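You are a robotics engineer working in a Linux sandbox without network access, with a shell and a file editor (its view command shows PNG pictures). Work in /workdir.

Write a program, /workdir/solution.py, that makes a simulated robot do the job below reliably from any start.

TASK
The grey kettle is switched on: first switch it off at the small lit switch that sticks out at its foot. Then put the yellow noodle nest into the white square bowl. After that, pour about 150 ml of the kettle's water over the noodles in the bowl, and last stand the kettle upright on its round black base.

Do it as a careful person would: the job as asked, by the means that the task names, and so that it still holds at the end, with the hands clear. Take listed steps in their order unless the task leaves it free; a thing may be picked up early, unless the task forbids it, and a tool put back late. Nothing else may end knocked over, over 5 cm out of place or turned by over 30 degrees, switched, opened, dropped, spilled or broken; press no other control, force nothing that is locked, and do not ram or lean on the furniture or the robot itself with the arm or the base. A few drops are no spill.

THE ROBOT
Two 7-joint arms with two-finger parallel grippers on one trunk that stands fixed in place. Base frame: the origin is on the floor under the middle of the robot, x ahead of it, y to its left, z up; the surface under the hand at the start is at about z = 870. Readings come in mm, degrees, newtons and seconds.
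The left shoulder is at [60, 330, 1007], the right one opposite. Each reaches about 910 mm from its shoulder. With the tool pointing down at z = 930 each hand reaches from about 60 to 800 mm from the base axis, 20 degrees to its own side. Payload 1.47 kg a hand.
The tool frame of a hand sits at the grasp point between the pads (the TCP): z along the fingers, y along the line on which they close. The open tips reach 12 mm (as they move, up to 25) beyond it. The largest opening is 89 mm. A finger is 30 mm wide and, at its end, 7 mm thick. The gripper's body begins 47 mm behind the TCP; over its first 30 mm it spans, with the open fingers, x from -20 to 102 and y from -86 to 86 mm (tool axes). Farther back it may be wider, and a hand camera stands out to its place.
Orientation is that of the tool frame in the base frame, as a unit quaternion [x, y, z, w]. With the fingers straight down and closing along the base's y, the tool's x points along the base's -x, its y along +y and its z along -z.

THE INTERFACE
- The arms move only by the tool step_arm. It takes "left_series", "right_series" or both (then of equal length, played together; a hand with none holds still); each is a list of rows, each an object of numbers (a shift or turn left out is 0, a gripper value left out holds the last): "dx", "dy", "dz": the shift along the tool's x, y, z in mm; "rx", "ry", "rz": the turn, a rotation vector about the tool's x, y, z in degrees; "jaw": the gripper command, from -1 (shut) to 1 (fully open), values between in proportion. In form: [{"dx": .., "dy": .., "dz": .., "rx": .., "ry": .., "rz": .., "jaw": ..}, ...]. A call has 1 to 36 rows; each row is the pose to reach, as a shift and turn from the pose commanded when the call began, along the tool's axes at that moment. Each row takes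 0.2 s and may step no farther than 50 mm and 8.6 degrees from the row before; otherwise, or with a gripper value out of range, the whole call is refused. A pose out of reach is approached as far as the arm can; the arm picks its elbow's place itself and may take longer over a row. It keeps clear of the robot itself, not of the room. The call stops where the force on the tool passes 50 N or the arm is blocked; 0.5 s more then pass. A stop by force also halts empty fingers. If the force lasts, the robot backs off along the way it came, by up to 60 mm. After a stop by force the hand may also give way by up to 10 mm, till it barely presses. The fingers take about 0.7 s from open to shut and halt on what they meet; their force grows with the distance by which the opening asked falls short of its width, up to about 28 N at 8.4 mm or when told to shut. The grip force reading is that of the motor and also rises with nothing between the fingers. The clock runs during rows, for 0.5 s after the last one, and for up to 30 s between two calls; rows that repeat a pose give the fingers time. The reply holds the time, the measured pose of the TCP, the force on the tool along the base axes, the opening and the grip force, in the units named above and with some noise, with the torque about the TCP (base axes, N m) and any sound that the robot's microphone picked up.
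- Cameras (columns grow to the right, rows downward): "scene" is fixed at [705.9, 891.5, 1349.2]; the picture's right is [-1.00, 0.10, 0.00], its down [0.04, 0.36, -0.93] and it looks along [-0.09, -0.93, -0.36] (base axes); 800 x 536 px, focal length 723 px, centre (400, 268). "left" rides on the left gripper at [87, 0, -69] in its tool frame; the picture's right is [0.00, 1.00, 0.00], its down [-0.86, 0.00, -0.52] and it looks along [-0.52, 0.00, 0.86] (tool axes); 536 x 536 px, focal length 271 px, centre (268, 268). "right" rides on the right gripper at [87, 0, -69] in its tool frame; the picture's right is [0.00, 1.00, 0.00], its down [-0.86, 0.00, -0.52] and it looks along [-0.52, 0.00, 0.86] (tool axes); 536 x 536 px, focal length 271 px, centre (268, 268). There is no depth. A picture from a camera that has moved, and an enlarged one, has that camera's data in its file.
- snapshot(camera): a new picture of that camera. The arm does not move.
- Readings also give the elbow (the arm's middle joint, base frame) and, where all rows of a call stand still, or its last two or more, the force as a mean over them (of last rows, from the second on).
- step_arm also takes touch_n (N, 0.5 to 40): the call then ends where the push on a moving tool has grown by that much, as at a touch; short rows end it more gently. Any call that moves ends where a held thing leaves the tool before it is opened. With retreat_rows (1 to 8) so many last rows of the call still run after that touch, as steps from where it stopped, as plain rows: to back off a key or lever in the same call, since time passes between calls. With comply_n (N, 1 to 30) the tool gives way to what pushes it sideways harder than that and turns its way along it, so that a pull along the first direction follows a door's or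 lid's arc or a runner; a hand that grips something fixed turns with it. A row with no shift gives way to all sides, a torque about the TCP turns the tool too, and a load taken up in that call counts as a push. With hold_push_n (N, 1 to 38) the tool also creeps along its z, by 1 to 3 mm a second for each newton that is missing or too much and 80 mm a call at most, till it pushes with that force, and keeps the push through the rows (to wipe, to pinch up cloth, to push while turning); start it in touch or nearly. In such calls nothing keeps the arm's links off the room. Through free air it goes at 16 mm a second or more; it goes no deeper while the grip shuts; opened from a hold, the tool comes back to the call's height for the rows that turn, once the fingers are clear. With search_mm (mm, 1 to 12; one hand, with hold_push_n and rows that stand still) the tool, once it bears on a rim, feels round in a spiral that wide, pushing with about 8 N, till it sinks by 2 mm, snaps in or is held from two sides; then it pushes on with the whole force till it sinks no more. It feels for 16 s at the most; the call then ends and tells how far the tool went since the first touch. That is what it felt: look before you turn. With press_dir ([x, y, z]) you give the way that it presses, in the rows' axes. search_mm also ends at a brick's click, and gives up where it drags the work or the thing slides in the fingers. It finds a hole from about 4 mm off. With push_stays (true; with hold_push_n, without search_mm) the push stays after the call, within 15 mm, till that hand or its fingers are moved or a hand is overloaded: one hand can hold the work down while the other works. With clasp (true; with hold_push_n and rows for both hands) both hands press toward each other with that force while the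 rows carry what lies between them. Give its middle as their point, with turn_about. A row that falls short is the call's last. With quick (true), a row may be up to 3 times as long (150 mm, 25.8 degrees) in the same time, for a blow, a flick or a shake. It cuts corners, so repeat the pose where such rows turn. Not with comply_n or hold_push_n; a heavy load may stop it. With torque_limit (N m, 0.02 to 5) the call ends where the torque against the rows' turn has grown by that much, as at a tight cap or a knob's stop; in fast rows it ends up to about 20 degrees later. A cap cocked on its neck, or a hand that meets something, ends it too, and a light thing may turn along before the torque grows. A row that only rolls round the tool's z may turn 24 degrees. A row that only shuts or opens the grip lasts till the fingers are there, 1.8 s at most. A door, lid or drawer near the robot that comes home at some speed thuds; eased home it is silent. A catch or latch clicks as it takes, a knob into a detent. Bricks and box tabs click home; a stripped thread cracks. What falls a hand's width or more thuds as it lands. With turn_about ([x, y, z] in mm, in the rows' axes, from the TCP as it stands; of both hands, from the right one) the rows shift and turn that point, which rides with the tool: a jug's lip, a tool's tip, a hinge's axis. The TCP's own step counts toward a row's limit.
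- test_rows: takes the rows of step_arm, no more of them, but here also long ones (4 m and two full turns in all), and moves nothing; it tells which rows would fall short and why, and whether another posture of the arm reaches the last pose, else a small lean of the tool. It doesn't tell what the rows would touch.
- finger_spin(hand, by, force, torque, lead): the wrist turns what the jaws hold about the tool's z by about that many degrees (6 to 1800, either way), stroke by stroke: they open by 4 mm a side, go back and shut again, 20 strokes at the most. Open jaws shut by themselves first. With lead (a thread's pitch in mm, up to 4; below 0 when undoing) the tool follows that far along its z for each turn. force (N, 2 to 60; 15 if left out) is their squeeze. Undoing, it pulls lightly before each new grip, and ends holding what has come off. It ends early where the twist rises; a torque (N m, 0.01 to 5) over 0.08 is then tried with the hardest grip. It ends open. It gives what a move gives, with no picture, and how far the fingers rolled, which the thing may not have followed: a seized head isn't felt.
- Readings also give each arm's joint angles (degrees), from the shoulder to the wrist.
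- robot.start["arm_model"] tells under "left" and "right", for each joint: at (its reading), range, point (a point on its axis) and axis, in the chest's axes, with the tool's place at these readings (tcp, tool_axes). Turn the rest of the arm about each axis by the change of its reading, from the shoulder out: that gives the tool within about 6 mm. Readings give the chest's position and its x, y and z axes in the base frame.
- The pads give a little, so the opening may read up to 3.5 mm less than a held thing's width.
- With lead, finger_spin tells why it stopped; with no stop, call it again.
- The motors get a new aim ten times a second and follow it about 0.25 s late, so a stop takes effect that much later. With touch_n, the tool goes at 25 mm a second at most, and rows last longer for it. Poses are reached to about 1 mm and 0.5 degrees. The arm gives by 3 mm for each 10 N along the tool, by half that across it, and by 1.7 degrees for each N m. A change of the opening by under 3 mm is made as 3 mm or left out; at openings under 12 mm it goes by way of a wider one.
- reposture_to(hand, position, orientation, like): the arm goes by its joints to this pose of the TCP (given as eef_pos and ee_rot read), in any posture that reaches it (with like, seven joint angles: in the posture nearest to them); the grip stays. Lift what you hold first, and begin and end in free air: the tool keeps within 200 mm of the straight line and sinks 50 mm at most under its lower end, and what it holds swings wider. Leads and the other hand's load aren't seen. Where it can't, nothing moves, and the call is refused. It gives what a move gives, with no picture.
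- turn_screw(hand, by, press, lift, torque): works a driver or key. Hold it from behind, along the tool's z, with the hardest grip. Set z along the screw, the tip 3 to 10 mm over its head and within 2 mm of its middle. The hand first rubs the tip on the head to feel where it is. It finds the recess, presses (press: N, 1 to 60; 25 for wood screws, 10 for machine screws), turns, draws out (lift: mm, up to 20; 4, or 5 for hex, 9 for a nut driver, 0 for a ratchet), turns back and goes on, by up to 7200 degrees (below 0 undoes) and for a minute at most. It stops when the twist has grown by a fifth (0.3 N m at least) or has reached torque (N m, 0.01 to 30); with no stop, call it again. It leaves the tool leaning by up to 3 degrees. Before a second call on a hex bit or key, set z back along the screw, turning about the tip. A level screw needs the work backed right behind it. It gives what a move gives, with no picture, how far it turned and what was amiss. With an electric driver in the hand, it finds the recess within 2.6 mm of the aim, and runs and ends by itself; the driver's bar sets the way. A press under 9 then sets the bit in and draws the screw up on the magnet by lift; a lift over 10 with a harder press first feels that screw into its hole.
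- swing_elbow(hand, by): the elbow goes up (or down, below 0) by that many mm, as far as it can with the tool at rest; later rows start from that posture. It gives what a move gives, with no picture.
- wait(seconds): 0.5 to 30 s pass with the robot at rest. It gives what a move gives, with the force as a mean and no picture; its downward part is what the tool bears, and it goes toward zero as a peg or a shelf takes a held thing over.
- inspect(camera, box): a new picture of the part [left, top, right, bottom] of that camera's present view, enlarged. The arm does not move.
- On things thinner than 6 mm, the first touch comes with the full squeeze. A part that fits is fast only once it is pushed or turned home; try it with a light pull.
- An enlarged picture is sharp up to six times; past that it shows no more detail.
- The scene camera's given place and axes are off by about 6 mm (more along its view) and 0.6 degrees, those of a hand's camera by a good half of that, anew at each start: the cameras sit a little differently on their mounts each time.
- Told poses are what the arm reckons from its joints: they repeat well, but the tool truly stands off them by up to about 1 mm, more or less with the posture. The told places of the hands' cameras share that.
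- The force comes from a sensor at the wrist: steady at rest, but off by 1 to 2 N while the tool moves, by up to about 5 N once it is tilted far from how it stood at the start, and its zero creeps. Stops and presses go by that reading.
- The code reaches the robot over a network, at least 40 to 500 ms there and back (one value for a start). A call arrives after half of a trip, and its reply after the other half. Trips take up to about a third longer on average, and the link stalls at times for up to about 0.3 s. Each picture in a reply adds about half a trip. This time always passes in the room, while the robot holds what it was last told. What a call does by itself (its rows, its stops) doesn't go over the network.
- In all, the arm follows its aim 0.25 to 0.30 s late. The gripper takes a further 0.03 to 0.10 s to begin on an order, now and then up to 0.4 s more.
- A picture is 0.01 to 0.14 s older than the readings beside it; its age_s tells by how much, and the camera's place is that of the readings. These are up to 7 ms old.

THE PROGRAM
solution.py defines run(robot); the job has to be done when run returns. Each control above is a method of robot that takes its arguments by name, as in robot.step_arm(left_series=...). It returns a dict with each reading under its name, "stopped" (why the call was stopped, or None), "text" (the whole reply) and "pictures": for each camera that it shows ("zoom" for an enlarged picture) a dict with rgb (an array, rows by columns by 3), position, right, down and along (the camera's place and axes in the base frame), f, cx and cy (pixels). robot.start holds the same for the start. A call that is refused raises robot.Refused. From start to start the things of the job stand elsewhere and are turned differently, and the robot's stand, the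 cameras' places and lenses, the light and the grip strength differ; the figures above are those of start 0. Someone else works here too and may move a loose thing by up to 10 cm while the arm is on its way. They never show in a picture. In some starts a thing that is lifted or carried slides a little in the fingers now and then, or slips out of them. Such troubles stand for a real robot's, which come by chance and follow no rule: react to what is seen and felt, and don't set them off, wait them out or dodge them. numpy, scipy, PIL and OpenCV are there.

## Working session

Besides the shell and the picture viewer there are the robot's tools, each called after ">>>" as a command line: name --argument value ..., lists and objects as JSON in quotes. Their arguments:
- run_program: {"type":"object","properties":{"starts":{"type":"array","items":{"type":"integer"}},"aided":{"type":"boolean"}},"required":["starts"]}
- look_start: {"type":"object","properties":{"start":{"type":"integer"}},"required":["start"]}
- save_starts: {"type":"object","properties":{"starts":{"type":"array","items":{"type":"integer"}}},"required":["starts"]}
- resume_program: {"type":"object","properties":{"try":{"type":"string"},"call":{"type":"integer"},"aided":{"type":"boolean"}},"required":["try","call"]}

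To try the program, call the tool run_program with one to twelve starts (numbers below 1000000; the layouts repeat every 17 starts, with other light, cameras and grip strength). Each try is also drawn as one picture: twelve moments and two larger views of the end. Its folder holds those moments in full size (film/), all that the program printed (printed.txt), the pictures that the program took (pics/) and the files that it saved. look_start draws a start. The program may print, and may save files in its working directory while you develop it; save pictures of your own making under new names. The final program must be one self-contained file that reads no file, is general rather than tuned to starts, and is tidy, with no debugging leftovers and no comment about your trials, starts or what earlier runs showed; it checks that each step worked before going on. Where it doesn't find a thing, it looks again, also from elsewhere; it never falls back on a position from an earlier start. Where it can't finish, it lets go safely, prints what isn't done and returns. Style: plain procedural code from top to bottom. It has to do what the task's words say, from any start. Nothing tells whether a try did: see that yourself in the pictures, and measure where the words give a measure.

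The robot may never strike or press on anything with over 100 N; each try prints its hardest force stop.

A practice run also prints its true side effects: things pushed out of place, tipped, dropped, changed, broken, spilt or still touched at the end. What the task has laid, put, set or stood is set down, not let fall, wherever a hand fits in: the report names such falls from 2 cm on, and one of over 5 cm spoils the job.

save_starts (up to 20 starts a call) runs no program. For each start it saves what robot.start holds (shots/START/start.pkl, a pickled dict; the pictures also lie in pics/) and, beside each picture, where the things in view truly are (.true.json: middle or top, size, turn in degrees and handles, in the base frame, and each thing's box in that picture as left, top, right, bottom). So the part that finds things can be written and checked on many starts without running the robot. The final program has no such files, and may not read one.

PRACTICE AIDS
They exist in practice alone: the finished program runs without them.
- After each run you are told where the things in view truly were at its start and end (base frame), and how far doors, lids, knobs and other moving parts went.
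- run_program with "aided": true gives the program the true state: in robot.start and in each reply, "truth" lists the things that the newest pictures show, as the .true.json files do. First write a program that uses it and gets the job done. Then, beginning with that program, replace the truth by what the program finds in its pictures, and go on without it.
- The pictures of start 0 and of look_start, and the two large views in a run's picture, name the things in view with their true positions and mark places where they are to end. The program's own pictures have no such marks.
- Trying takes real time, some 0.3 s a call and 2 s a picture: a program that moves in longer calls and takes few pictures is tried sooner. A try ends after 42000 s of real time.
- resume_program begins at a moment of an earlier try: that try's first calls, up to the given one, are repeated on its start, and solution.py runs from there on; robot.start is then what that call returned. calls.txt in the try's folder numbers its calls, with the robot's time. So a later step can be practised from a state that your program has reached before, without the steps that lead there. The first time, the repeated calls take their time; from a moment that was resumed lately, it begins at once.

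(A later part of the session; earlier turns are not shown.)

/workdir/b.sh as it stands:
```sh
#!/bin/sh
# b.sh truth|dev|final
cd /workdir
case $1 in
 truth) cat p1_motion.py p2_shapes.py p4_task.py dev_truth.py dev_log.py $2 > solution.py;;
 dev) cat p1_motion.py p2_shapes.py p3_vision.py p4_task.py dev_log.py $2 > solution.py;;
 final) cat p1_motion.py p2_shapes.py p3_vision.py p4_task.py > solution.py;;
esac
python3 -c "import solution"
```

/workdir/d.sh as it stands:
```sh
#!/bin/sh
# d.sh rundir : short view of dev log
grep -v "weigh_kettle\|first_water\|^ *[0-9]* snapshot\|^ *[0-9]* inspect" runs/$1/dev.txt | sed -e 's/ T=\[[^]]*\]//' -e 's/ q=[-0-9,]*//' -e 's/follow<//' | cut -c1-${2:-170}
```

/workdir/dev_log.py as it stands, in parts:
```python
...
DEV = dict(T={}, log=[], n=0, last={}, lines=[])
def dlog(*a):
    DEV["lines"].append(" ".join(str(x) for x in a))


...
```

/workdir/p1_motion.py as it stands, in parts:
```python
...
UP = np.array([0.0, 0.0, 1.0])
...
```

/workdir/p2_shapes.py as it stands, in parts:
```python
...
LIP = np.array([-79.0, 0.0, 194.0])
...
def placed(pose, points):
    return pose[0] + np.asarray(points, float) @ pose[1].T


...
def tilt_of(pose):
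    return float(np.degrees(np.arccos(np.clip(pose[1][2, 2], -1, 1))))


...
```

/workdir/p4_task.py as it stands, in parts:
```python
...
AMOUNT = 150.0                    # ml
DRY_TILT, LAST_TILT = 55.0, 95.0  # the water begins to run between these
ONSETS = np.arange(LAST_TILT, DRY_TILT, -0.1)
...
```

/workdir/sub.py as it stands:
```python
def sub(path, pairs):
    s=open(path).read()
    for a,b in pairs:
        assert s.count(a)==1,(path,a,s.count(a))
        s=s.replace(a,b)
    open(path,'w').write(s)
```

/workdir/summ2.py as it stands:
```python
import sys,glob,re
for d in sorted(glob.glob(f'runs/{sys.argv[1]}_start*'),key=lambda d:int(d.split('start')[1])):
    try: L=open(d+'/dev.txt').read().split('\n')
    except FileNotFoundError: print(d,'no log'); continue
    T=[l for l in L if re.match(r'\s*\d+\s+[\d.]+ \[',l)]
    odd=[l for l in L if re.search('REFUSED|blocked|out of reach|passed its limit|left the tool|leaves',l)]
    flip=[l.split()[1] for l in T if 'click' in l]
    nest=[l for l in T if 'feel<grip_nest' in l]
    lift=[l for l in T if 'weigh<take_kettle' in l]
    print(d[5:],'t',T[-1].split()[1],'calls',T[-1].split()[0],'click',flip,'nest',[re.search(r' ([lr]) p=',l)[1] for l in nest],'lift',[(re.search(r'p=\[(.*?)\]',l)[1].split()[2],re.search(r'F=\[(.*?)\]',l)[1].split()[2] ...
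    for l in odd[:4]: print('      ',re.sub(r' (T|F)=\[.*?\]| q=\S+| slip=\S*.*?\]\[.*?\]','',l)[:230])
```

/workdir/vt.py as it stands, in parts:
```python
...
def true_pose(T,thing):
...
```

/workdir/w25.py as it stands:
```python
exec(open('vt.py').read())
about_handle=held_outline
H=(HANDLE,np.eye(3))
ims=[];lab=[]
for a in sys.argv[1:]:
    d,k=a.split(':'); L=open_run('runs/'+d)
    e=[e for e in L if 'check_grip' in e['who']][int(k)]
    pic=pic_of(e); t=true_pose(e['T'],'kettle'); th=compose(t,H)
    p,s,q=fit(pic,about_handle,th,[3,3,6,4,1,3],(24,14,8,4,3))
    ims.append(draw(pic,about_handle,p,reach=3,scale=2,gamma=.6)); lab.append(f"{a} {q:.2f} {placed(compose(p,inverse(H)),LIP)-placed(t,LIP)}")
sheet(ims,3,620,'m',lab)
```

```bash
cd /workdir && python3 - <<'EOF'
from sub import sub
sub('p4_task.py',[('DRY_TILT, LAST_TILT = 55.0, 95.0','DRY_TILT, LAST_TILT = 55.0, 91.0')])
EOF
cat > x_wet.py <<'EOF'


plain_measure, plain_water = measure_flow, water_in_bowl


def water_in_bowl():
    DEV["seen"] = plain_water()
    return DEV["seen"]


def measure_flow(flow):
    g = plain_measure(flow)
    n = DEV["T"].get("noodle nest")
    extra = ""
    if n:
        k = true_pose("kettle")
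        extra = f"true {tilt_of(k):.1f} nest {n['centre'][2]:.0f}/{n['tilt']:.0f} ({150 + 7.2 * (n['centre'][2] - 903):.0f}) lip {(placed(k, LIP) - true_pose('bowl')[0] - UP * 69).round()}"
    dlog("WATER t", round(flow["time"], 1), "tilt", round(flow["tilt"], 1), "g", round(flow["weighings"][-1][2][0]), "seen", DEV["seen"] and round(DEV["seen"]),
         "est", g is not None and (round(float(ONSETS[g]), 1), round(flow["water"][g])), extra)
    return g
EOF
./b.sh dev x_wet.py && cat mock.py | head -30
```

```text
import sys,pickle,io,contextlib,numpy as np,time,traceback
import solution as S
from solution import *
from lay import things
class Mock:
    class Refused(Exception): pass
    def __init__(s,n,shift=None):
        s.st=pickle.load(open(f'shots/{n}/start.pkl','rb')); s.T=things(n); s.t=0
        for k,v in (shift or {}).items(): s.T[k]['centre']=list(np.array(s.T[k]['centre'])+v)
        state.clear(); state.update(model=s.st['arm_model'],chest=np.array(s.st['chest position']))
        s.q={h:np.array(s.st[h+'_joint angles']) for h in SIDE}; s.gap={h:88.8 for h in SIDE}; s.hold=None; s.bad=[]; s.water=0; s.T.pop('kettle lid',None)
        s.K=(at_height(np.array(s.T['kettle']['centre'])+[0,31.5,0],SEAT),turn(UP*-90))
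        s.start=dict(s.st,truth=list(s.T.values()))
    def reply(s,**k):
        r=dict(stopped=None,text='',time_s=s.t,truth=list(s.T.values()),**k)
        for h in SIDE:
            p,R=forward(h,s.q[h])[0]
            F=[0,0,-13+s.water/102] if s.hold and s.hold[0]=='kettle' else [0,0,0]
            r.update({h+'_eef_pos':p,h+'_ee_rot':Rotation.from_matrix(R).as_quat(),h+'_joint angles':s.q[h].copy(),h+'_finger_gap':round(s.gap[h],1),h+'_grasp_force':0,h+'_contact_force':F,h+'_mean force':F,h+'_torque':[0,0,0]})
        return r
    def snapshot(s,camera): return s.reply(pictures={camera:None})
    def inspect(s,camera,box): return s.reply(pictures={'zoom':None})
    def wait(s,seconds): s.t+=seconds; return s.reply()
    def reposture_to(s,hand,position,orientation,like): s.q[hand]=np.array(like); s.t+=3; s.after(hand); return s.reply()
    def after(s,h):
        P=forward(h,s.q[h])[0]
        if s.hold and s.hold[1]==h:
            O=compose(P,s.hold[2])
            if s.hold[0]=='nest': s.T['noodle nest']['centre']=O[0]
            else: s.K=O; s.water=max(s.water,(tilt_of(O)-73)*18)
```

>>> run_program --starts '[77,78,79,80,81,82,83,84,85,86,87,72]' --aided true

```text
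start 77: the program ran to its end; ended at 202 s after 137 calls; force stops 0; side effects: none; picture: runs/025_start77/film.png
truly, at the start (base frame, mm): kettle switch middle [764.0, -7.0, 899.0], turned to 14.0 degrees (shut 0.0, open 14.0); noodle nest middle [272.0, 41.0, 884.0], turned 121.0 degrees; square bowl middle [521.0, -77.0, 904.0], turned 159.0 degrees; kettle middle [860.0, 17.0, 984.0], turned -90.0 degrees; kitchen scale tare button middle [484.0, 205.0, 889.0], slid to -0.0 (shut 0.0, open 2.0); dish cloth middle [333.0, -194.0, 885.0], its own corners [[401.0, -81.0, 871.0], [404.0, -230.0, 874.0], [295.0, -287.0, 872.0], [184.0, -152.0, 866.0]], 40% lying open; kitchen scale middle [570.0, 260.0, 879.0], turned -90.0 degrees
truly, at the end (base frame, mm): kettle switch middle [763.0, -7.0, 908.0], turned to 0.0 degrees (shut 0.0, open 14.0); noodle nest middle [524.0, -81.0, 902.0], turned 35.0 degrees; square bowl middle [522.0, -76.0, 904.0], turned 159.0 degrees; kettle middle [860.0, 16.0, 984.0], turned -91.0 degrees; dish cloth middle [333.0, -194.0, 885.0], its own corners [[401.0, -81.0, 871.0], [404.0, -230.0, 874.0], [295.0, -287.0, 872.0], [184.0, -152.0, 866.0]], 40% lying open; kitchen scale tare button middle [484.0, 205.0, 889.0], slid to -0.0 (shut 0.0, open 2.0)
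truly, parts that move: kettle switch turns from 0 (shut) to 14 (open) degrees: 14 at the start, 0 to 14 on the way, 0 at the end; kitchen scale tare button slides from 0 (shut) to 2 (open) mm: -0 at the start, -0 to -0 on the way, -0 at the end; kettle lid turns from 0 (shut) to 82 (open) degrees: -0 at the start, -0 to -0 on the way, -0 at the end; water valve turns from 0 (shut) to 90 (open) degrees: 90 at the start, 90 to 90 on the way, 90 at the end
Done.
cpu 16.7

start 78: the program ran to its end; ended at 233 s after 143 calls; force stops 0; side effects: none; picture: runs/025_start78/film.png
truly, at the start (base frame, mm): kettle switch middle [764.0, -57.0, 899.0], turned to 14.0 degrees (shut 0.0, open 14.0); noodle nest middle [348.0, 64.0, 884.0], turned 147.0 degrees; square bowl middle [644.0, -59.0, 904.0], turned -62.0 degrees; kettle middle [860.0, -34.0, 984.0], turned -90.0 degrees; dish cloth middle [332.0, -244.0, 885.0], its own corners [[401.0, -131.0, 871.0], [404.0, -280.0, 874.0], [295.0, -337.0, 872.0], [184.0, -202.0, 866.0]], 40% lying open; kitchen scale tare button middle [484.0, 155.0, 889.0], slid to -0.0 (shut 0.0, open 2.0); kitchen scale middle [570.0, 210.0, 879.0], turned -90.0 degrees
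truly, at the end (base frame, mm): kettle switch middle [764.0, -58.0, 908.0], turned to 0.0 degrees (shut 0.0, open 14.0); noodle nest middle [648.0, -48.0, 903.0], turned 115.0 degrees; square bowl middle [643.0, -62.0, 904.0], turned -65.0 degrees; kettle middle [861.0, -36.0, 984.0], turned -91.0 degrees; tongs middle [575.0, 514.0, 885.0], turned -90.0 degrees; dish cloth middle [332.0, -244.0, 885.0], its own corners [[401.0, -131.0, 871.0], [404.0, -280.0, 874.0], [295.0, -337.0, 872.0], [184.0, -202.0, 866.0]], 40% lying open
truly, parts that move: kettle switch turns from 0 (shut) to 14 (open) degrees: 14 at the start, 0 to 14 on the way, 0 at the end; kitchen scale tare button slides from 0 (shut) to 2 (open) mm: -0 at the start, -0 to -0 on the way, -0 at the end; kettle lid turns from 0 (shut) to 82 (open) degrees: -0 at the start, -0 to -0 on the way, -0 at the end; water valve turns from 0 (shut) to 90 (open) degrees: 90 at the start, 90 to 90 on the way, 90 at the end
Done.
cpu 14.3

start 79: the program ran to its end; ended at 240 s after 144 calls; force stops 0; side effects: none; picture: runs/025_start79/film.png
truly, at the start (base frame, mm): kettle switch middle [764.0, -7.0, 899.0], turned to 14.0 degrees (shut 0.0, open 14.0); noodle nest middle [383.0, 101.0, 884.0], turned 29.0 degrees; square bowl middle [503.0, -62.0, 904.0], turned 173.0 degrees; kettle middle [860.0, 17.0, 984.0], turned -90.0 degrees; kitchen scale tare button middle [484.0, 205.0, 889.0], slid to -0.0 (shut 0.0, open 2.0); dish cloth middle [333.0, -194.0, 885.0], its own corners [[401.0, -81.0, 871.0], [404.0, -230.0, 874.0], [295.0, -287.0, 872.0], [184.0, -152.0, 866.0]], 40% lying open; kitchen scale middle [570.0, 260.0, 879.0], turned -90.0 degrees
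truly, at the end (base frame, mm): kettle switch middle [762.0, -6.0, 908.0], turned to 0.0 degrees (shut 0.0, open 14.0); noodle nest middle [512.0, -74.0, 907.0], turned 92.0 degrees; square bowl middle [503.0, -62.0, 904.0], turned 173.0 degrees; kettle middle [859.0, 15.0, 984.0], turned -92.0 degrees; dish cloth middle [333.0, -194.0, 885.0], its own corners [[401.0, -81.0, 871.0], [404.0, -230.0, 874.0], [295.0, -287.0, 872.0], [184.0, -152.0, 866.0]], 40% lying open
truly, parts that move: kettle switch turns from 0 (shut) to 14 (open) degrees: 14 at the start, 0 to 14 on the way, 0 at the end; kitchen scale tare button slides from 0 (shut) to 2 (open) mm: -0 at the start, -0 to -0 on the way, -0 at the end; kettle lid turns from 0 (shut) to 82 (open) degrees: -0 at the start, -0 to -0 on the way, -0 at the end; water valve turns from 0 (shut) to 90 (open) degrees: 90 at the start, 90 to 90 on the way, 90 at the end
Done.
cpu 13.9

start 80: the program ran to its end; ended at 232 s after 147 calls; force stops 0; side effects: none; picture: runs/025_start80/film.png
truly, at the start (base frame, mm): kettle switch middle [764.0, -107.0, 899.0], turned to 14.0 degrees (shut 0.0, open 14.0); noodle nest middle [239.0, 129.0, 884.0], turned -179.0 degrees; square bowl middle [622.0, -159.0, 904.0], turned 60.0 degrees; kettle middle [860.0, -84.0, 984.0], turned -90.0 degrees; kitchen scale tare button middle [484.0, 105.0, 889.0], slid to -0.0 (shut 0.0, open 2.0); dish cloth middle [332.0, -294.0, 885.0], its own corners [[401.0, -181.0, 871.0], [404.0, -330.0, 874.0], [295.0, -387.0, 872.0], [184.0, -252.0, 866.0]], 40% lying open; kitchen scale middle [570.0, 160.0, 879.0], turned -90.0 degrees
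truly, at the end (base frame, mm): kettle switch middle [765.0, -110.0, 908.0], turned to 0.0 degrees (shut 0.0, open 14.0); noodle nest middle [617.0, -165.0, 905.0], turned 142.0 degrees; square bowl middle [623.0, -159.0, 904.0], turned 73.0 degrees; kettle middle [862.0, -85.0, 984.0], turned -89.0 degrees; dish cloth middle [332.0, -294.0, 885.0], its own corners [[401.0, -181.0, 871.0], [404.0, -330.0, 874.0], [295.0, -387.0, 872.0], [184.0, -252.0, 866.0]], 40% lying open
truly, parts that move: kettle switch turns from 0 (shut) to 14 (open) degrees: 14 at the start, 0 to 14 on the way, 0 at the end; kitchen scale tare button slides from 0 (shut) to 2 (open) mm: -0 at the start, -0 to -0 on the way, -0 at the end; kettle lid turns from 0 (shut) to 82 (open) degrees: -0 at the start, -0 to -0 on the way, -0 at the end; water valve turns from 0 (shut) to 90 (open) degrees: 90 at the start, 90 to 90 on the way, 90 at the end
Done.
cpu 15.2

start 81: the program ran to its end; ended at 200 s after 123 calls; force stops 0; side effects: none; picture: runs/025_start81/film.png
truly, at the start (base frame, mm): kettle switch middle [764.0, -57.0, 899.0], turned to 14.0 degrees (shut 0.0, open 14.0); noodle nest middle [328.0, 94.0, 884.0], turned 80.0 degrees; square bowl middle [586.0, -6.0, 904.0], turned -34.0 degrees; kettle middle [860.0, -34.0, 984.0], turned -90.0 degrees; kitchen scale tare button middle [484.0, 155.0, 889.0], slid to -0.0 (shut 0.0, open 2.0); dish cloth middle [332.0, -244.0, 885.0], its own corners [[401.0, -131.0, 871.0], [404.0, -280.0, 874.0], [295.0, -337.0, 872.0], [184.0, -202.0, 866.0]], 40% lying open; kitchen scale middle [570.0, 210.0, 879.0], turned -90.0 degrees
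truly, at the end (base frame, mm): kettle switch middle [763.0, -58.0, 908.0], turned to 0.0 degrees (shut 0.0, open 14.0); noodle nest middle [586.0, -19.0, 906.0], turned 17.0 degrees; square bowl middle [586.0, -6.0, 904.0], turned -34.0 degrees; kettle middle [859.0, -34.0, 984.0], turned -90.0 degrees; dish cloth middle [332.0, -244.0, 885.0], its own corners [[401.0, -131.0, 871.0], [404.0, -280.0, 874.0], [295.0, -337.0, 872.0], [184.0, -202.0, 866.0]], 40% lying open
truly, parts that move: kettle switch turns from 0 (shut) to 14 (open) degrees: 14 at the start, 0 to 14 on the way, 0 at the end; kitchen scale tare button slides from 0 (shut) to 2 (open) mm: -0 at the start, -0 to -0 on the way, -0 at the end; kettle lid turns from 0 (shut) to 82 (open) degrees: -0 at the start, -0 to -0 on the way, -0 at the end; dial turns from 0 (shut) to 355 (open) degrees: 0 at the start, 0 to 0 on the way, 0 at the end; water valve turns from 0 (shut) to 90 (open) degrees: 90 at the start, 90 to 90 on the way, 90 at the end
Done.
cpu 14.1

start 82: the program ran to its end; ended at 189 s after 126 calls; force stops 0; side effects: none; picture: runs/025_start82/film.png
truly, at the start (base frame, mm): kettle switch middle [764.0, -57.0, 899.0], turned to 14.0 degrees (shut 0.0, open 14.0); noodle nest middle [341.0, 151.0, 884.0], turned 164.0 degrees; square bowl middle [539.0, 48.0, 904.0], turned -90.0 degrees; kettle middle [860.0, -34.0, 984.0], turned -90.0 degrees; dish cloth middle [332.0, -244.0, 885.0], its own corners [[401.0, -131.0, 871.0], [404.0, -280.0, 874.0], [295.0, -337.0, 872.0], [184.0, -202.0, 866.0]], 40% lying open; kitchen scale tare button middle [484.0, 155.0, 889.0], slid to -0.0 (shut 0.0, open 2.0); kitchen scale middle [570.0, 210.0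, 879.0], turned -90.0 degrees
truly, at the end (base frame, mm): kettle switch middle [762.0, -59.0, 908.0], turned to 0.0 degrees (shut 0.0, open 14.0); noodle nest middle [544.0, 47.0, 903.0], turned 52.0 degrees; square bowl middle [539.0, 47.0, 904.0], turned -89.0 degrees; kettle middle [859.0, -36.0, 984.0], turned -90.0 degrees; measuring jug middle [350.0, 685.0, 942.0], turned -90.0 degrees; tongs middle [575.0, 514.0, 885.0], turned -90.0 degrees; dish cloth middle [332.0, -244.0, 885.0], its own corners [[401.0, -131.0, 871.0], [404.0, -280.0, 874.0], [295.0, -337.0, 872.0], [184.0, -202.0, 866.0]], 40% lying open
truly, parts that move: kettle switch turns from 0 (shut) to 14 (open) degrees: 14 at the start, 0 to 14 on the way, 0 at the end; kitchen scale tare button slides from 0 (shut) to 2 (open) mm: -0 at the start, -0 to -0 on the way, -0 at the end; kettle lid turns from 0 (shut) to 82 (open) degrees: -0 at the start, -0 to -0 on the way, -0 at the end; dial turns from 0 (shut) to 355 (open) degrees: 0 at the start, 0 to 0 on the way, 0 at the end; water valve turns from 0 (shut) to 90 (open) degrees: 90 at the start, 90 to 90 on the way, 90 at the end
Done.
cpu 14.3

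start 83: the program ran to its end; ended at 226 s after 129 calls; force stops 0; side effects: none; picture: runs/025_start83/film.png
truly, at the start (base frame, mm): kettle switch middle [764.0, -7.0, 899.0], turned to 14.0 degrees (shut 0.0, open 14.0); noodle nest middle [543.0, 104.0, 884.0], turned 139.0 degrees; square bowl middle [519.0, -151.0, 904.0], turned 12.0 degrees; kettle middle [860.0, 17.0, 984.0], turned -90.0 degrees; dish cloth middle [333.0, -194.0, 885.0], its own corners [[401.0, -81.0, 871.0], [404.0, -230.0, 874.0], [295.0, -287.0, 872.0], [184.0, -152.0, 866.0]], 40% lying open; kitchen scale tare button middle [484.0, 205.0, 889.0], slid to -0.0 (shut 0.0, open 2.0)
truly, at the end (base frame, mm): kettle switch middle [762.0, -10.0, 908.0], turned to 0.0 degrees (shut 0.0, open 14.0); noodle nest middle [520.0, -160.0, 902.0], turned -110.0 degrees; square bowl middle [519.0, -151.0, 904.0], turned 12.0 degrees; kettle middle [858.0, 15.0, 984.0], turned -90.0 degrees; measuring jug middle [350.0, 735.0, 942.0], turned -90.0 degrees; tongs middle [575.0, 564.0, 885.0], turned -90.0 degrees; dish cloth middle [333.0, -194.0, 885.0], its own corners [[401.0, -81.0, 871.0], [404.0, -230.0, 874.0], [295.0, -287.0, 872.0], [184.0, -152.0, 866.0]], 40% lying open; kitchen scale tare button middle [484.0, 205.0, 889.0], slid to -0.0 (shut 0.0, open 2.0)
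truly, parts that move: kettle switch turns from 0 (shut) to 14 (open) degrees: 14 at the start, 0 to 14 on the way, 0 at the end; kitchen scale tare button slides from 0 (shut) to 2 (open) mm: -0 at the start, -0 to -0 on the way, -0 at the end; kettle lid turns from 0 (shut) to 82 (open) degrees: -0 at the start, -0 to -0 on the way, -0 at the end; water valve turns from 0 (shut) to 90 (open) degrees: 90 at the start, 90 to 90 on the way, 90 at the end
Done.
cpu 18.0

start 84: the program ran to its end; ended at 201 s after 129 calls; force stops 0; side effects: none; picture: runs/025_start84/film.png
truly, at the start (base frame, mm): kettle switch middle [764.0, -107.0, 899.0], turned to 14.0 degrees (shut 0.0, open 14.0); noodle nest middle [274.0, 333.0, 884.0], turned 156.0 degrees; square bowl middle [528.0, -36.0, 904.0], turned 155.0 degrees; kettle middle [860.0, -83.0, 984.0], turned -90.0 degrees; kitchen scale tare button middle [484.0, 105.0, 889.0], slid to -0.0 (shut 0.0, open 2.0); dish cloth middle [333.0, -294.0, 885.0], its own corners [[401.0, -181.0, 871.0], [404.0, -330.0, 874.0], [295.0, -387.0, 872.0], [184.0, -252.0, 866.0]], 40% lying open; kitchen scale middle [570.0, 160.0, 879.0], turned -90.0 degrees
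truly, at the end (base frame, mm): kettle switch middle [766.0, -108.0, 908.0], turned to 0.0 degrees (shut 0.0, open 14.0); noodle nest middle [539.0, -39.0, 904.0], turned 84.0 degrees; square bowl middle [531.0, -36.0, 904.0], turned 154.0 degrees; kettle middle [862.0, -84.0, 984.0], turned -90.0 degrees; measuring jug middle [350.0, 635.0, 942.0], turned -90.0 degrees; dish cloth middle [333.0, -294.0, 885.0], its own corners [[401.0, -181.0, 871.0], [404.0, -330.0, 874.0], [295.0, -387.0, 872.0], [184.0, -252.0, 866.0]], 40% lying open; tongs middle [575.0, 464.0, 885.0], turned -90.0 degrees
truly, parts that move: kettle switch turns from 0 (shut) to 14 (open) degrees: 14 at the start, 0 to 14 on the way, 0 at the end; kitchen scale tare button slides from 0 (shut) to 2 (open) mm: -0 at the start, -0 to -0 on the way, -0 at the end; kettle lid turns from 0 (shut) to 82 (open) degrees: -0 at the start, -0 to -0 on the way, -0 at the end; water valve turns from 0 (shut) to 90 (open) degrees: 90 at the start, 90 to 90 on the way, 90 at the end
Done.
cpu 16.0

start 85: the program ran to its end; ended at 244 s after 142 calls; force stops 0; side effects: none; picture: runs/025_start85/film.png
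truly, at the start (base frame, mm): kettle switch middle [814.0, -107.0, 899.0], turned to 14.0 degrees (shut 0.0, open 14.0); noodle nest middle [443.0, 294.0, 884.0], turned 33.0 degrees; square bowl middle [602.0, -63.0, 904.0], turned 5.0 degrees; kettle middle [910.0, -83.0, 984.0], turned -90.0 degrees; dish cloth middle [383.0, -294.0, 885.0], its own corners [[451.0, -181.0, 871.0], [454.0, -330.0, 874.0], [345.0, -387.0, 872.0], [234.0, -252.0, 866.0]], 40% lying open
truly, at the end (base frame, mm): kettle switch middle [815.0, -109.0, 908.0], turned to 0.0 degrees (shut 0.0, open 14.0); noodle nest middle [604.0, -69.0, 903.0], turned -3.0 degrees; square bowl middle [602.0, -63.0, 904.0], turned 5.0 degrees; kettle middle [912.0, -86.0, 984.0], turned -90.0 degrees; measuring jug middle [400.0, 635.0, 942.0], turned -90.0 degrees; dish cloth middle [383.0, -294.0, 885.0], its own corners [[451.0, -181.0, 871.0], [454.0, -330.0, 874.0], [345.0, -387.0, 872.0], [234.0, -252.0, 866.0]], 40% lying open; tongs middle [625.0, 464.0, 885.0], turned -90.0 degrees; tumbler middle [380.0, 850.0, 916.0], turned -90.0 degrees
truly, parts that move: kettle switch turns from 0 (shut) to 14 (open) degrees: 14 at the start, 0 to 14 on the way, 0 at the end; kettle lid turns from 0 (shut) to 82 (open) degrees: -0 at the start, -0 to -0 on the way, -0 at the end; kitchen scale tare button slides from 0 (shut) to 2 (open) mm: -0 at the start, -0 to -0 on the way, -0 at the end; water valve turns from 0 (shut) to 90 (open) degrees: 90 at the start, 90 to 90 on the way, 90 at the end
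Done.
cpu 17.2

start 86: the program ran to its end; ended at 205 s after 127 calls; force stops 0; side effects: none; picture: runs/025_start86/film.png
truly, at the start (base frame, mm): kettle switch middle [814.0, -107.0, 899.0], turned to 14.0 degrees (shut 0.0, open 14.0); noodle nest middle [334.0, 357.0, 884.0], turned -137.0 degrees; square bowl middle [613.0, -20.0, 904.0], turned 168.0 degrees; kettle middle [910.0, -84.0, 984.0], turned -90.0 degrees; dish cloth middle [382.0, -294.0, 885.0], its own corners [[451.0, -181.0, 871.0], [454.0, -330.0, 874.0], [345.0, -387.0, 872.0], [234.0, -252.0, 866.0]], 40% lying open; kitchen scale tare button middle [534.0, 105.0, 889.0], slid to -0.0 (shut 0.0, open 2.0); kitchen scale middle [620.0, 160.0, 879.0], turned -90.0 degrees
truly, at the end (base frame, mm): kettle switch middle [816.0, -114.0, 908.0], turned to 0.0 degrees (shut 0.0, open 14.0); noodle nest middle [622.0, -27.0, 901.0], turned 106.0 degrees; square bowl middle [613.0, -20.0, 904.0], turned 168.0 degrees; kettle middle [912.0, -89.0, 984.0], turned -89.0 degrees; measuring jug middle [400.0, 635.0, 942.0], turned -90.0 degrees; dish cloth middle [382.0, -294.0, 885.0], its own corners [[451.0, -181.0, 871.0], [454.0, -330.0, 874.0], [345.0, -387.0, 872.0], [234.0, -252.0, 866.0]], 40% lying open; tongs middle [625.0, 464.0, 885.0], turned -90.0 degrees; tumbler middle [380.0, 850.0, 916.0], turned -90.0 degrees
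truly, parts that move: kettle switch turns from 0 (shut) to 14 (open) degrees: 14 at the start, 0 to 14 on the way, 0 at the end; kitchen scale tare button slides from 0 (shut) to 2 (open) mm: -0 at the start, -0 to -0 on the way, -0 at the end; kettle lid turns from 0 (shut) to 82 (open) degrees: -0 at the start, -0 to -0 on the way, -0 at the end; dial turns from 0 (shut) to 355 (open) degrees: 0 at the start, 0 to 0 on the way, 0 at the end; water valve turns from 0 (shut) to 90 (open) degrees: 90 at the start, 90 to 90 on the way, 90 at the end
Done.
cpu 18.1

start 87: the program ran to its end; ended at 291 s after 147 calls; force stops 0; side effects: none; picture: runs/025_start87/film.png
truly, at the start (base frame, mm): kettle switch middle [764.0, -57.0, 899.0], turned to 14.0 degrees (shut 0.0, open 14.0); noodle nest middle [344.0, 252.0, 884.0], turned -33.0 degrees; square bowl middle [606.0, -128.0, 904.0], turned 115.0 degrees; kettle middle [860.0, -34.0, 984.0], turned -90.0 degrees; kitchen scale tare button middle [484.0, 155.0, 889.0], slid to -0.0 (shut 0.0, open 2.0); dish cloth middle [332.0, -244.0, 885.0], its own corners [[401.0, -131.0, 871.0], [404.0, -280.0, 874.0], [295.0, -337.0, 872.0], [184.0, -202.0, 866.0]], 40% lying open; kitchen scale middle [570.0, 210.0, 879.0], turned -90.0 degrees
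truly, at the end (base frame, mm): kettle switch middle [767.0, -58.0, 908.0], turned to 0.0 degrees (shut 0.0, open 14.0); noodle nest middle [604.0, -145.0, 904.0], turned -45.0 degrees; square bowl middle [605.0, -133.0, 904.0], turned 109.0 degrees; kettle middle [864.0, -35.0, 984.0], turned -90.0 degrees; measuring jug middle [350.0, 685.0, 942.0], turned -90.0 degrees; tongs middle [575.0, 514.0, 885.0], turned -90.0 degrees; dish cloth middle [332.0, -244.0, 885.0], its own corners [[401.0, -131.0, 871.0], [404.0, -280.0, 874.0], [295.0, -337.0, 872.0], [184.0, -202.0, 866.0]], 40% lying open
truly, parts that move: kettle switch turns from 0 (shut) to 14 (open) degrees: 14 at the start, 0 to 14 on the way, 0 at the end; kitchen scale tare button slides from 0 (shut) to 2 (open) mm: -0 at the start, -0 to -0 on the way, -0 at the end; kettle lid turns from 0 (shut) to 82 (open) degrees: -0 at the start, -0 to -0 on the way, -0 at the end; water valve turns from 0 (shut) to 90 (open) degrees: 90 at the start, 90 to 90 on the way, 90 at the end
Done.
cpu 16.7

start 72: the program ran to its end; ended at 195 s after 124 calls; force stops 0; side effects: none; picture: runs/025_start72/film.png
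truly, at the start (base frame, mm): kettle switch middle [764.0, -57.0, 899.0], turned to 14.0 degrees (shut 0.0, open 14.0); noodle nest middle [231.0, 19.0, 884.0], turned -68.0 degrees; square bowl middle [545.0, -51.0, 904.0], turned -158.0 degrees; kettle middle [860.0, -34.0, 984.0], turned -90.0 degrees; dish cloth middle [332.0, -244.0, 885.0], its own corners [[401.0, -131.0, 871.0], [404.0, -280.0, 874.0], [295.0, -337.0, 872.0], [184.0, -202.0, 866.0]], 40% lying open; kitchen scale tare button middle [484.0, 155.0, 889.0], slid to -0.0 (shut 0.0, open 2.0)
truly, at the end (base frame, mm): kettle switch middle [765.0, -60.0, 908.0], turned to 0.0 degrees (shut 0.0, open 14.0); noodle nest middle [547.0, -40.0, 904.0], turned 17.0 degrees; square bowl middle [545.0, -53.0, 904.0], turned -157.0 degrees; kettle middle [861.0, -36.0, 984.0], turned -90.0 degrees; measuring jug middle [350.0, 685.0, 942.0], turned -90.0 degrees; tongs middle [575.0, 514.0, 885.0], turned -90.0 degrees; dish cloth middle [332.0, -244.0, 885.0], its own corners [[401.0, -131.0, 871.0], [404.0, -280.0, 874.0], [295.0, -337.0, 872.0], [184.0, -202.0, 866.0]], 40% lying open
truly, parts that move: kettle switch turns from 0 (shut) to 14 (open) degrees: 14 at the start, 0 to 14 on the way, 0 at the end; kitchen scale tare button slides from 0 (shut) to 2 (open) mm: -0 at the start, -0 to -0 on the way, -0 at the end; kettle lid turns from 0 (shut) to 82 (open) degrees: -0 at the start, -0 to -0 on the way, -0 at the end; water valve turns from 0 (shut) to 90 (open) degrees: 90 at the start, 90 to 90 on the way, 90 at the end
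Done.
cpu 13.4
```

```bash
cd /workdir && for d in runs/025_start*; do echo "== $(basename $d)"; grep WATER $d/dev.txt | awk '$5>72 || NR>8' | cut -c7-120; done
```

```text
== 025_start72
t 138.0 tilt 73.7 g 1356 seen 0.0 est (91.0, 0) true 73.5 nest 889/0 (49) lip [ -0. -17.  22.]
t 141.7 tilt 76.7 g 1324 seen 0.0 est (75.9, 11) true 76.2 nest 900/34 (128) lip [  0. -17.  22.]
t 144.8 tilt 79.2 g 1287 seen 61 est (75.5, 60) true 79.0 nest 893/7 (78) lip [ -1. -17.  21.]
t 148.0 tilt 82.1 g 1199 seen 123 est (74.9, 133) true 81.8 nest 902/3 (143) lip [ -2. -17.  20.]
t 152.9 tilt 55.1 g 1169 seen 154 est (74.7, 155) true 55.0 nest 904/2 (157) lip [ -1. -19.  72.]
== 025_start77
t 146.0 tilt 73.7 g 1229 seen 0.0 est (91.0, 0) true 73.5 nest 889/0 (49) lip [ -3. -13.  21.]
t 148.8 tilt 76.6 g 1193 seen 0.0 est (75.1, 22) true 76.6 nest 891/1 (64) lip [  0. -14.  20.]
t 152.4 tilt 79.4 g 1111 seen 66 est (74.2, 90) true 79.2 nest 895/9 (92) lip [ -2. -14.  17.]
t 155.2 tilt 81.4 g 1067 seen 150 est (73.7, 147) true 81.0 nest 901/4 (136) lip [ -2. -15.  17.]
t 159.8 tilt 55.2 g 1105 seen 129 est (74.5, 143) true 54.9 nest 902/2 (143) lip [ -3. -15.  72.]
== 025_start78
t 175.5 tilt 73.9 g 1296 seen 0.0 est (73.4, 7) true 73.9 nest 889/0 (49) lip [ -1. -12.  20.]
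t 178.7 tilt 76.6 g 1296 seen 0.0 est (76.5, 3) true 76.6 nest 892/177 (71) lip [ -2. -13.  21.]
t 182.1 tilt 79.3 g 1220 seen 79 est (74.5, 83) true 79.3 nest 895/165 (92) lip [ -1. -14.  18.]
t 186.1 tilt 81.3 g 1152 seen 139 est (73.9, 146) true 81.2 nest 902/177 (143) lip [ -0. -14.  17.]
t 191.0 tilt 55.5 g 1149 seen 163 est (73.9, 158) true 55.3 nest 903/180 (150) lip [ -1. -16.  73.]
== 025_start79
t 165.7 tilt 74.0 g 1312 seen 0.0 est (91.0, 0) true 73.8 nest 889/0 (49) lip [  1. -15.  22.]
t 169.3 tilt 76.2 g 1278 seen 0.0 est (74.4, 29) true 76.2 nest 889/0 (49) lip [  0. -14.  21.]
t 173.0 tilt 79.6 g 1227 seen 44 est (75.3, 71) true 79.5 nest 897/12 (107) lip [  1. -16.  21.]
t 176.5 tilt 81.8 g 1162 seen 107 est (75.1, 127) true 81.3 nest 902/2 (143) lip [  2. -14.  20.]
t 180.3 tilt 82.1 g 1133 seen 132 est (75.0, 152) true 81.8 nest 906/2 (172) lip [ -1. -14.  19.]
t 185.6 tilt 55.3 g 1108 seen 139 est (75.0, 155) true 55.0 nest 907/2 (179) lip [ -1. -17.  73.]
== 025_start80
t 175.4 tilt 73.7 g 1381 seen 0.0 est (72.7, 15) true 73.4 nest 889/0 (49) lip [  1. -13.  21.]
t 178.4 tilt 76.7 g 1360 seen 0.0 est (74.1, 38) true 76.7 nest 889/0 (49) lip [ -0. -14.  21.]
t 181.5 tilt 79.2 g 1328 seen 57 est (75.0, 71) true 79.0 nest 895/1 (92) lip [  1. -13.  20.]
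t 185.2 tilt 82.1 g 1252 seen 146 est (74.3, 146) true 81.8 nest 903/2 (150) lip [ -1. -14.  17.]
t 190.0 tilt 55.1 g 1209 seen 180 est (73.9, 171) true 54.7 nest 905/0 (164) lip [ -2. -14.  74.]
== 025_start81
t 139.3 tilt 73.6 g 1362 seen 0.0 est (91.0, 0) true 73.1 nest 889/0 (49) lip [  2. -15.  25.]
t 143.3 tilt 76.8 g 1348 seen 0.0 est (75.7, 15) true 76.2 nest 892/7 (71) lip [  1. -17.  21.]
t 146.5 tilt 79.2 g 1309 seen 0.0 est (75.6, 60) true 78.5 nest 893/2 (78) lip [  0. -15.  22.]
t 149.8 tilt 82.2 g 1240 seen 96 est (75.5, 121) true 81.8 nest 902/2 (143) lip [  1. -16.  19.]
t 152.6 tilt 82.5 g 1225 seen 159 est (75.1, 152) true 82.0 nest 905/1 (164) lip [  1. -16.  20.]
t 157.8 tilt 55.1 g 1164 seen 189 est (74.4, 175) true 54.7 nest 906/0 (172) lip [  1. -18.  76.]
== 025_start82
t 131.1 tilt 73.4 g 713 seen 0.0 est (71.5, 28) true 72.7 nest 889/0 (49) lip [  1. -14.  21.]
t 134.0 tilt 76.3 g 701 seen 0.0 est (74.4, 25) true 75.2 nest 889/0 (49) lip [  1. -13.  21.]
t 137.7 tilt 78.5 g 654 seen 38 est (75.1, 57) true 77.5 nest 892/4 (71) lip [  2. -11.  21.]
t 140.7 tilt 81.5 g 571 seen 93 est (74.9, 119) true 80.6 nest 898/6 (114) lip [  2. -11.  19.]
t 143.2 tilt 81.9 g 548 seen 143 est (74.7, 146) true 80.9 nest 901/1 (136) lip [  2. -11.  19.]
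t 147.8 tilt 55.0 g 635 seen 167 est (74.6, 156) true 54.1 nest 903/0 (150) lip [  0. -13.  73.]
== 025_start83
t 159.4 tilt 73.9 g 1248 seen 0.0 est (91.0, 0) true 73.2 nest 889/0 (49) lip [ -3. -30.  18.]
t 162.9 tilt 76.3 g 1234 seen 0.0 est (75.4, 14) true 75.5 nest 897/153 (107) lip [ -2. -29.  17.]
t 166.4 tilt 79.4 g 1201 seen 0.0 est (75.8, 57) true 78.3 nest 889/0 (49) lip [ -4. -29.  16.]
t 169.8 tilt 82.1 g 1128 seen 130 est (75.0, 132) true 80.9 nest 900/5 (128) lip [ -1. -29.  16.]
t 175.1 tilt 55.2 g 1112 seen 136 est (75.4, 141) true 54.3 nest 903/1 (150) lip [ -2. -28.  68.]
== 025_start84
t 144.6 tilt 73.8 g 1276 seen 0.0 est (91.0, 0) true 73.5 nest 889/0 (49) lip [ -1. -14.  23.]
t 148.4 tilt 76.6 g 1243 seen 0.0 est (74.3, 34) true 76.2 nest 889/0 (49) lip [ -1. -13.  22.]
t 151.3 tilt 79.4 g 1217 seen 48 est (75.6, 61) true 79.0 nest 895/1 (92) lip [ -0. -13.  22.]
t 155.2 tilt 82.1 g 1142 seen 139 est (74.9, 134) true 81.6 nest 903/1 (150) lip [ -0. -13.  22.]
t 159.9 tilt 55.0 g 1101 seen 146 est (74.7, 154) true 54.9 nest 904/2 (157) lip [  0. -15.  72.]
== 025_start85
t 184.1 tilt 74.1 g 1333 seen 0.0 est (91.0, 0) true 73.4 nest 889/0 (49) lip [  2. -13.  21.]
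t 187.4 tilt 76.5 g 1345 seen 0.0 est (91.0, 0) true 75.7 nest 889/0 (49) lip [ -0. -12.  20.]
t 191.4 tilt 79.4 g 1251 seen 75 est (75.1, 74) true 78.8 nest 890/0 (56) lip [ -1. -13.  20.]
t 194.8 tilt 81.9 g 1193 seen 111 est (74.9, 134) true 81.3 nest 901/1 (136) lip [ -1. -11.  19.]
t 199.9 tilt 55.1 g 1164 seen 118 est (75.3, 139) true 54.4 nest 902/3 (143) lip [  0. -13.  75.]
== 025_start86
t 148.4 tilt 74.2 g 1528 seen 0.0 est (73.2, 11) true 73.4 nest 889/0 (49) lip [ -7. -30.  15.]
t 151.6 tilt 76.5 g 1522 seen 0.0 est (75.5, 15) true 75.8 nest 892/2 (71) lip [ -4. -29.  15.]
t 154.7 tilt 79.1 g 1490 seen 86 est (74.6, 74) true 78.6 nest 889/0 (49) lip [ -7. -28.  15.]
t 157.8 tilt 81.7 g 1445 seen 146 est (74.3, 138) true 80.9 nest 899/1 (121) lip [ -4. -30.  14.]
t 162.8 tilt 55.3 g 1364 seen 150 est (74.4, 152) true 54.6 nest 901/1 (136) lip [ -6. -27.  63.]
== 025_start87
t 221.3 tilt 74.3 g 1306 seen 0.0 est (73.0, 19) true 74.1 nest 889/0 (49) lip [  1. -12.  23.]
t 225.4 tilt 76.5 g 1305 seen 0.0 est (75.6, 13) true 76.1 nest 889/0 (49) lip [-0. -9. 24.]
t 229.6 tilt 79.2 g 1240 seen 0.0 est (74.7, 79) true 78.9 nest 889/0 (49) lip [ 1. -9. 23.]
t 233.8 tilt 81.8 g 1178 seen 146 est (74.2, 147) true 81.7 nest 902/2 (143) lip [ -1. -11.  21.]
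t 239.6 tilt 55.1 g 1157 seen 170 est (74.0, 167) true 54.8 nest 904/0 (157) lip [ -0. -12.  76.]
```

```bash
cd /workdir && python3 summ2.py 025 | cut -c1-200; for d in runs/025_start*; do echo "$(basename $d) $(grep GRIP $d/dev.txt | sed 's/.*err//' | python3 -c "
import sys,re,numpy as np
np.set_printoptions(precision=1,suppress=True)
A=np.array([re.findall(r'-?\d+\.?\d*',l)[:6] for l in sys.stdin],float); print(len(A),np.abs(A).max(0))") $(grep -c '~ square bowl' $d/dev.txt) $(grep -c 'SPOT.*False' $d/dev.txt)"; done
```

```text
025_start72 t 194.9 calls 124 click ['24.3'] nest ['l'] lift [('1038.1', '-11.5', '16,44,0,63,-34,29,38')] Done. | cpu 13.4
025_start77 t 202.3 calls 137 click ['32.5'] nest ['l'] lift [('1047.9', '-12.', '20,47,1,58,-43,28,48')] Done. | cpu 16.7
025_start78 t 232.8 calls 143 click ['45.3'] nest ['r'] lift [('1042.4', '-12.4', '16,43,1,64,-34,29,38')] Done. | cpu 14.3
025_start79 t 240.3 calls 144 click ['36.4'] nest ['l'] lift [('1042.1', '-12.7', '20,46,0,60,-44,28,50')] Done. | cpu 13.9
025_start80 t 232.4 calls 147 click ['41.3'] nest ['r'] lift [('1043.4', '-13.6', '9,41,4,68,-32,25,32')] Done. | cpu 15.2
025_start81 t 199.6 calls 123 click ['24.6'] nest ['l'] lift [('1048.', '-12.5', '15,44,2,62,-32,29,36')] Done. | cpu 14.1
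025_start82 t 188.6 calls 126 click ['26.6'] nest ['l'] lift [('1041.7', '-9.6', '15,44,2,63,-35,29,39')] Done. | cpu 14.3
025_start83 t 225.6 calls 129 click ['35.6'] nest ['r'] lift [('1049.5', '-12.5', '19,46,2,60,-44,27,48')] Done. | cpu 18.0
025_start84 t 201.0 calls 129 click ['32.4'] nest ['l'] lift [('1042.1', '-12.6', '10,41,3,68,-32,24,33')] Done. | cpu 16.0
025_start85 t 243.8 calls 142 click ['23.3'] nest ['l', 'l'] lift [('1047.1', '-13.2', '6,53,8,54,-58,15,53')] Done. | cpu 17.2
025_start86 t 205.4 calls 127 click ['27.9'] nest ['l'] lift [('1047.5', '-14.3', '6,52,7,55,-58,16,53')] Done. | cpu 18.1
025_start87 t 290.9 calls 147 click ['51.7'] nest ['l'] lift [('1041.9', '-12.8', '15,44,1,62,-32,29,37')] Done. | cpu 16.7
025_start72 8 [5.4 1.3 8.  0.9 0.4 1.6] 1 3
025_start77 8 [4.8 8.3 3.2 1.4 1.1 2.3] 0 4
025_start78 7 [0.8 1.3 1.2 1.1 1.  1.6] 3 3
025_start79 10 [2.6 3.6 3.1 0.5 0.5 1.9] 0 4
025_start80 8 [1.4 4.4 3.1 0.7 1.1 1.2] 2 3
025_start81 7 [1.  2.1 2.5 1.2 0.4 0.7] 0 3
025_start82 7 [3.3 3.  2.  1.3 0.8 2.1] 0 4
025_start83 8 [6.  3.7 7.  2.3 1.3 0.9] 0 4
025_start84 8 [5.3 5.6 6.8 0.5 0.6 1.2] 1 4
025_start85 8 [2.5 2.  2.5 0.6 0.8 1.7] 0 3
025_start86 8 [ 9.5  5.2 18.1  2.4  2.1  2. ] 0 4
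025_start87 7 [1.7 5.3 3.2 0.7 0.6 1.2] 3 4
```

```bash
cd /workdir && for s in 83 86; do ./d.sh 025_start$s 200 | grep -v "WATER\|weigh<meas\|tip<pour" | sed -n '/weigh<take/,$p' | cut -c1-175 | grep "GRIP\|settle\|feel" ; echo; done; python3 w25.py 025_start86:2 025_start86:3 025_start83:2
```

```text
      GRIP change [ 7.6 -2.7 -6.8] [-0.7 -3.   0.3] err [ 0.5 -3.1 -0.4] [-0.5 -0.6  0.1]
 60 118.3 [148] settle<move_kettle r p=[ 519.4 -374.2 1114.2] F=[  0.1  -0.3 -12.6] gap=27.9/28 slip=[ 11.1  -2.7 -14.7][-0.9 -4.2  1. ]
      GRIP change [12.2 -4.9 -9.8] [-1.9 -5.5  0.3] err [ 1.4 -2.3  4.7] [-1.1 -1.3 -0.7]
 64 127.6 [164] settle<move_kettle r p=[ 519.  -346.5 1140.8] F=[ -0.4  -0.4 -12.3] gap=22.9/28 slip=[-18.5   1.7  11.2][0.7 8.6 0.6]
      GRIP change [-15.5   1.2  17.2] [ 0.2  8.6 -0. ] err [ 1.3 -0.2  7. ] [-0.2 -0.1 -0.7]
 68 131.3 [171] settle<move_kettle r p=[ 518.3 -342.9 1140.2] F=[  0.2   0.3 -12.7] gap=22.9/28 slip=[ -2.6  -3.1 -11.2][-2.1  0.5 -0. ]
      GRIP change [ 2.4 -4.8 -4.1] [-3.1 -0.1 -0.7] err [ 4.9 -2.3  6.8] [-0.7 -0.8 -0.5]
      GRIP change [ 0.6  0.8 -2.2] [ 0.1  0.3 -0.5] err [ 6.  -2.3  4.1] [-0.8 -0.5 -0.9]
108 183.9 [4617] settle<move_kettle r p=[ 517.8 -373.2 1122.4] F=[ -0.1  -0.1 -11. ] gap=22.9/28 slip=[-3.3  0.9 -5.5][ 0.7 -0.1  1.4]
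112 196.6 [4637] settle<move_kettle r p=[ 839.3  -79.1 1096.6] F=[ -0.2  -0.2 -11. ] gap=23.1/28 slip=[-2.6 -5.2 -5.5][-0.4 -0.1  2.9]
      GRIP change [-0.9 -8.9 -9. ] [-2.8 -0.1  2.7] err [ 1.5 -3.7 -3.6] [-2.3  0.1 -0.2]
116 201.5 [4647] settle<move_kettle r p=[ 851.6  -72.4 1060.6] F=[ -0.2  -0.3 -10.6] gap=23.1/28 slip=[-1.1 -1.3  2.9][ 1.3 -0.3  1.4]
      GRIP change [-0.8 -4.1  0.7] [ 0.1 -0.2  1.4] err [ 0.2 -2.8 -2.1] [-1.2  0.1  0. ]
120 205.9 [4658] settle<move_kettle r p=[ 852.8  -73.2 1045.3] F=[ -0.1  -0.2 -10.8] gap=23.1/28 slip=[0.1 2.3 2.2][ 1.1 -0.4  0.1]
      GRIP change [ 0.2 -1.2  0.9] [ 0.1 -0.5  0.4] err [ 0.4 -3.4 -1.3] [-1.  -0.1  0.2]
123 211.1 [4670] feel<release_kettle r p=[ 853.9  -75.8 1027.1] F=[ 1.  -1.4 -3.2] gap=23.1/28 slip=[0.7 1.2 1.2][-0.1 -0.5  0.5] stopped in row 14 (right hand): the force on 

      GRIP change [10.8 -4.6 -8.4] [-0.9 -5.7  0.8] err [-6.  -2.3  7.8] [-1.1  0.8 -0.4]
 59 110.2 [141] settle<move_kettle r p=[ 603.8 -241.  1109.7] F=[  0.3  -0.9 -14.4] gap=28.4/28 slip=[ 11.4  -3.7 -12.9][-0.1 -2.9  2.1]
      GRIP change [ 1.6 -7.3 -5.5] [ 0.1 -2.2  2.8] err [-9.5 -3.3  7.9] [0.2 0.7 0.7]
 63 118.8 [154] settle<move_kettle r p=[ 605.4 -211.7 1144.5] F=[  0.9  -0.8 -15. ] gap=22.8/28 slip=[-10.7   5.4   8.9][ 0.1  8.1 -1.2]
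      GRIP change [-9.3  1.4 27.2] [-0.4  8.  -1.5] err [-1.1 -4.  18.1] [-0.8 -0.2 -0.4]
 67 122.6 [162] settle<move_kettle r p=[ 607.2 -216.7 1135.3] F=[  1.1  -1.  -14.6] gap=22.8/27 slip=[  1.1   4.4 -17.8][0.6 0.3 0.1]
      GRIP change [ 4.2  0.8 -1.7] [ 0.3  0.1 -1. ] err [ 3.3 -3.1 16.3] [-0.2 -0.2 -1.1]
      GRIP change [-1.2  0.1 -0.3] [ 0.   0.7 -1. ] err [ 3.3 -3.9 14.6] [-0.4 -0.1 -2. ]
107 171.1 [4618] settle<move_kettle r p=[ 609.8 -234.1 1105.4] F=[  0.6  -0.5 -12.7] gap=23.2/28 slip=[  0.9   7.9 -16.9][ 1.2 -1.2  1. ]
110 179.6 [4634] settle<move_kettle r p=[ 892.1 -175.  1078.5] F=[  0.3  -1.  -12.7] gap=23.2/28 slip=[  1.7   7.9 -17.1][ 1.1 -1.4  0.9]
      GRIP change [ -5.2   2.  -12.8] [-1.4  0.6 -0.8] err [-7.  -5.2  5.2] [-2.4  2.1 -1.8]
114 184.6 [4644] settle<move_kettle r p=[ 915.5 -175.  1047.3] F=[  0.5  -1.4 -12.7] gap=23.6/28 slip=[ 6.7  3.6 -4.3][ 2.1 -2.   2.4]
      GRIP change [-0.7  1.3  2.9] [ 1.1 -1.1  1.8] err [-7.5 -1.8  7.6] [-1.   0.9 -0.6]
118 187.6 [4650] settle<move_kettle r p=[ 912.2 -177.6 1028. ] F=[  0.8  -0.8 -12.8] gap=23.6/28 slip=[ 8.7  1.9 -7.6][ 0.9 -1.3  0.7]
      GRIP change [ 0.2 -1.   0.4] [ 0.  -0.5  0.4] err [-8.3 -2.6  8.3] [-0.9  0.8 -0.3]
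121 191.1 [4657] feel<release_kettle r p=[ 912.3 -179.3 1018.3] F=[ 1.1 -0.6 -5.8] gap=23.2/28 slip=[ 6.6 -1.5 -7. ][-0.4 -0.8  1.1] stopped in row 12 (right hand): the force 
Traceback (most recent call last):
  File "/workdir/w25.py", line 7, in <module>
    e=[e for e in L if 'check_grip' in e['who']][int(k)]
      ~~~~~~~~~~~~~~~~~~~~~~~~~~~~~~~~~~~~~~~~~~^^^^^^^^
IndexError: list index out of range
```

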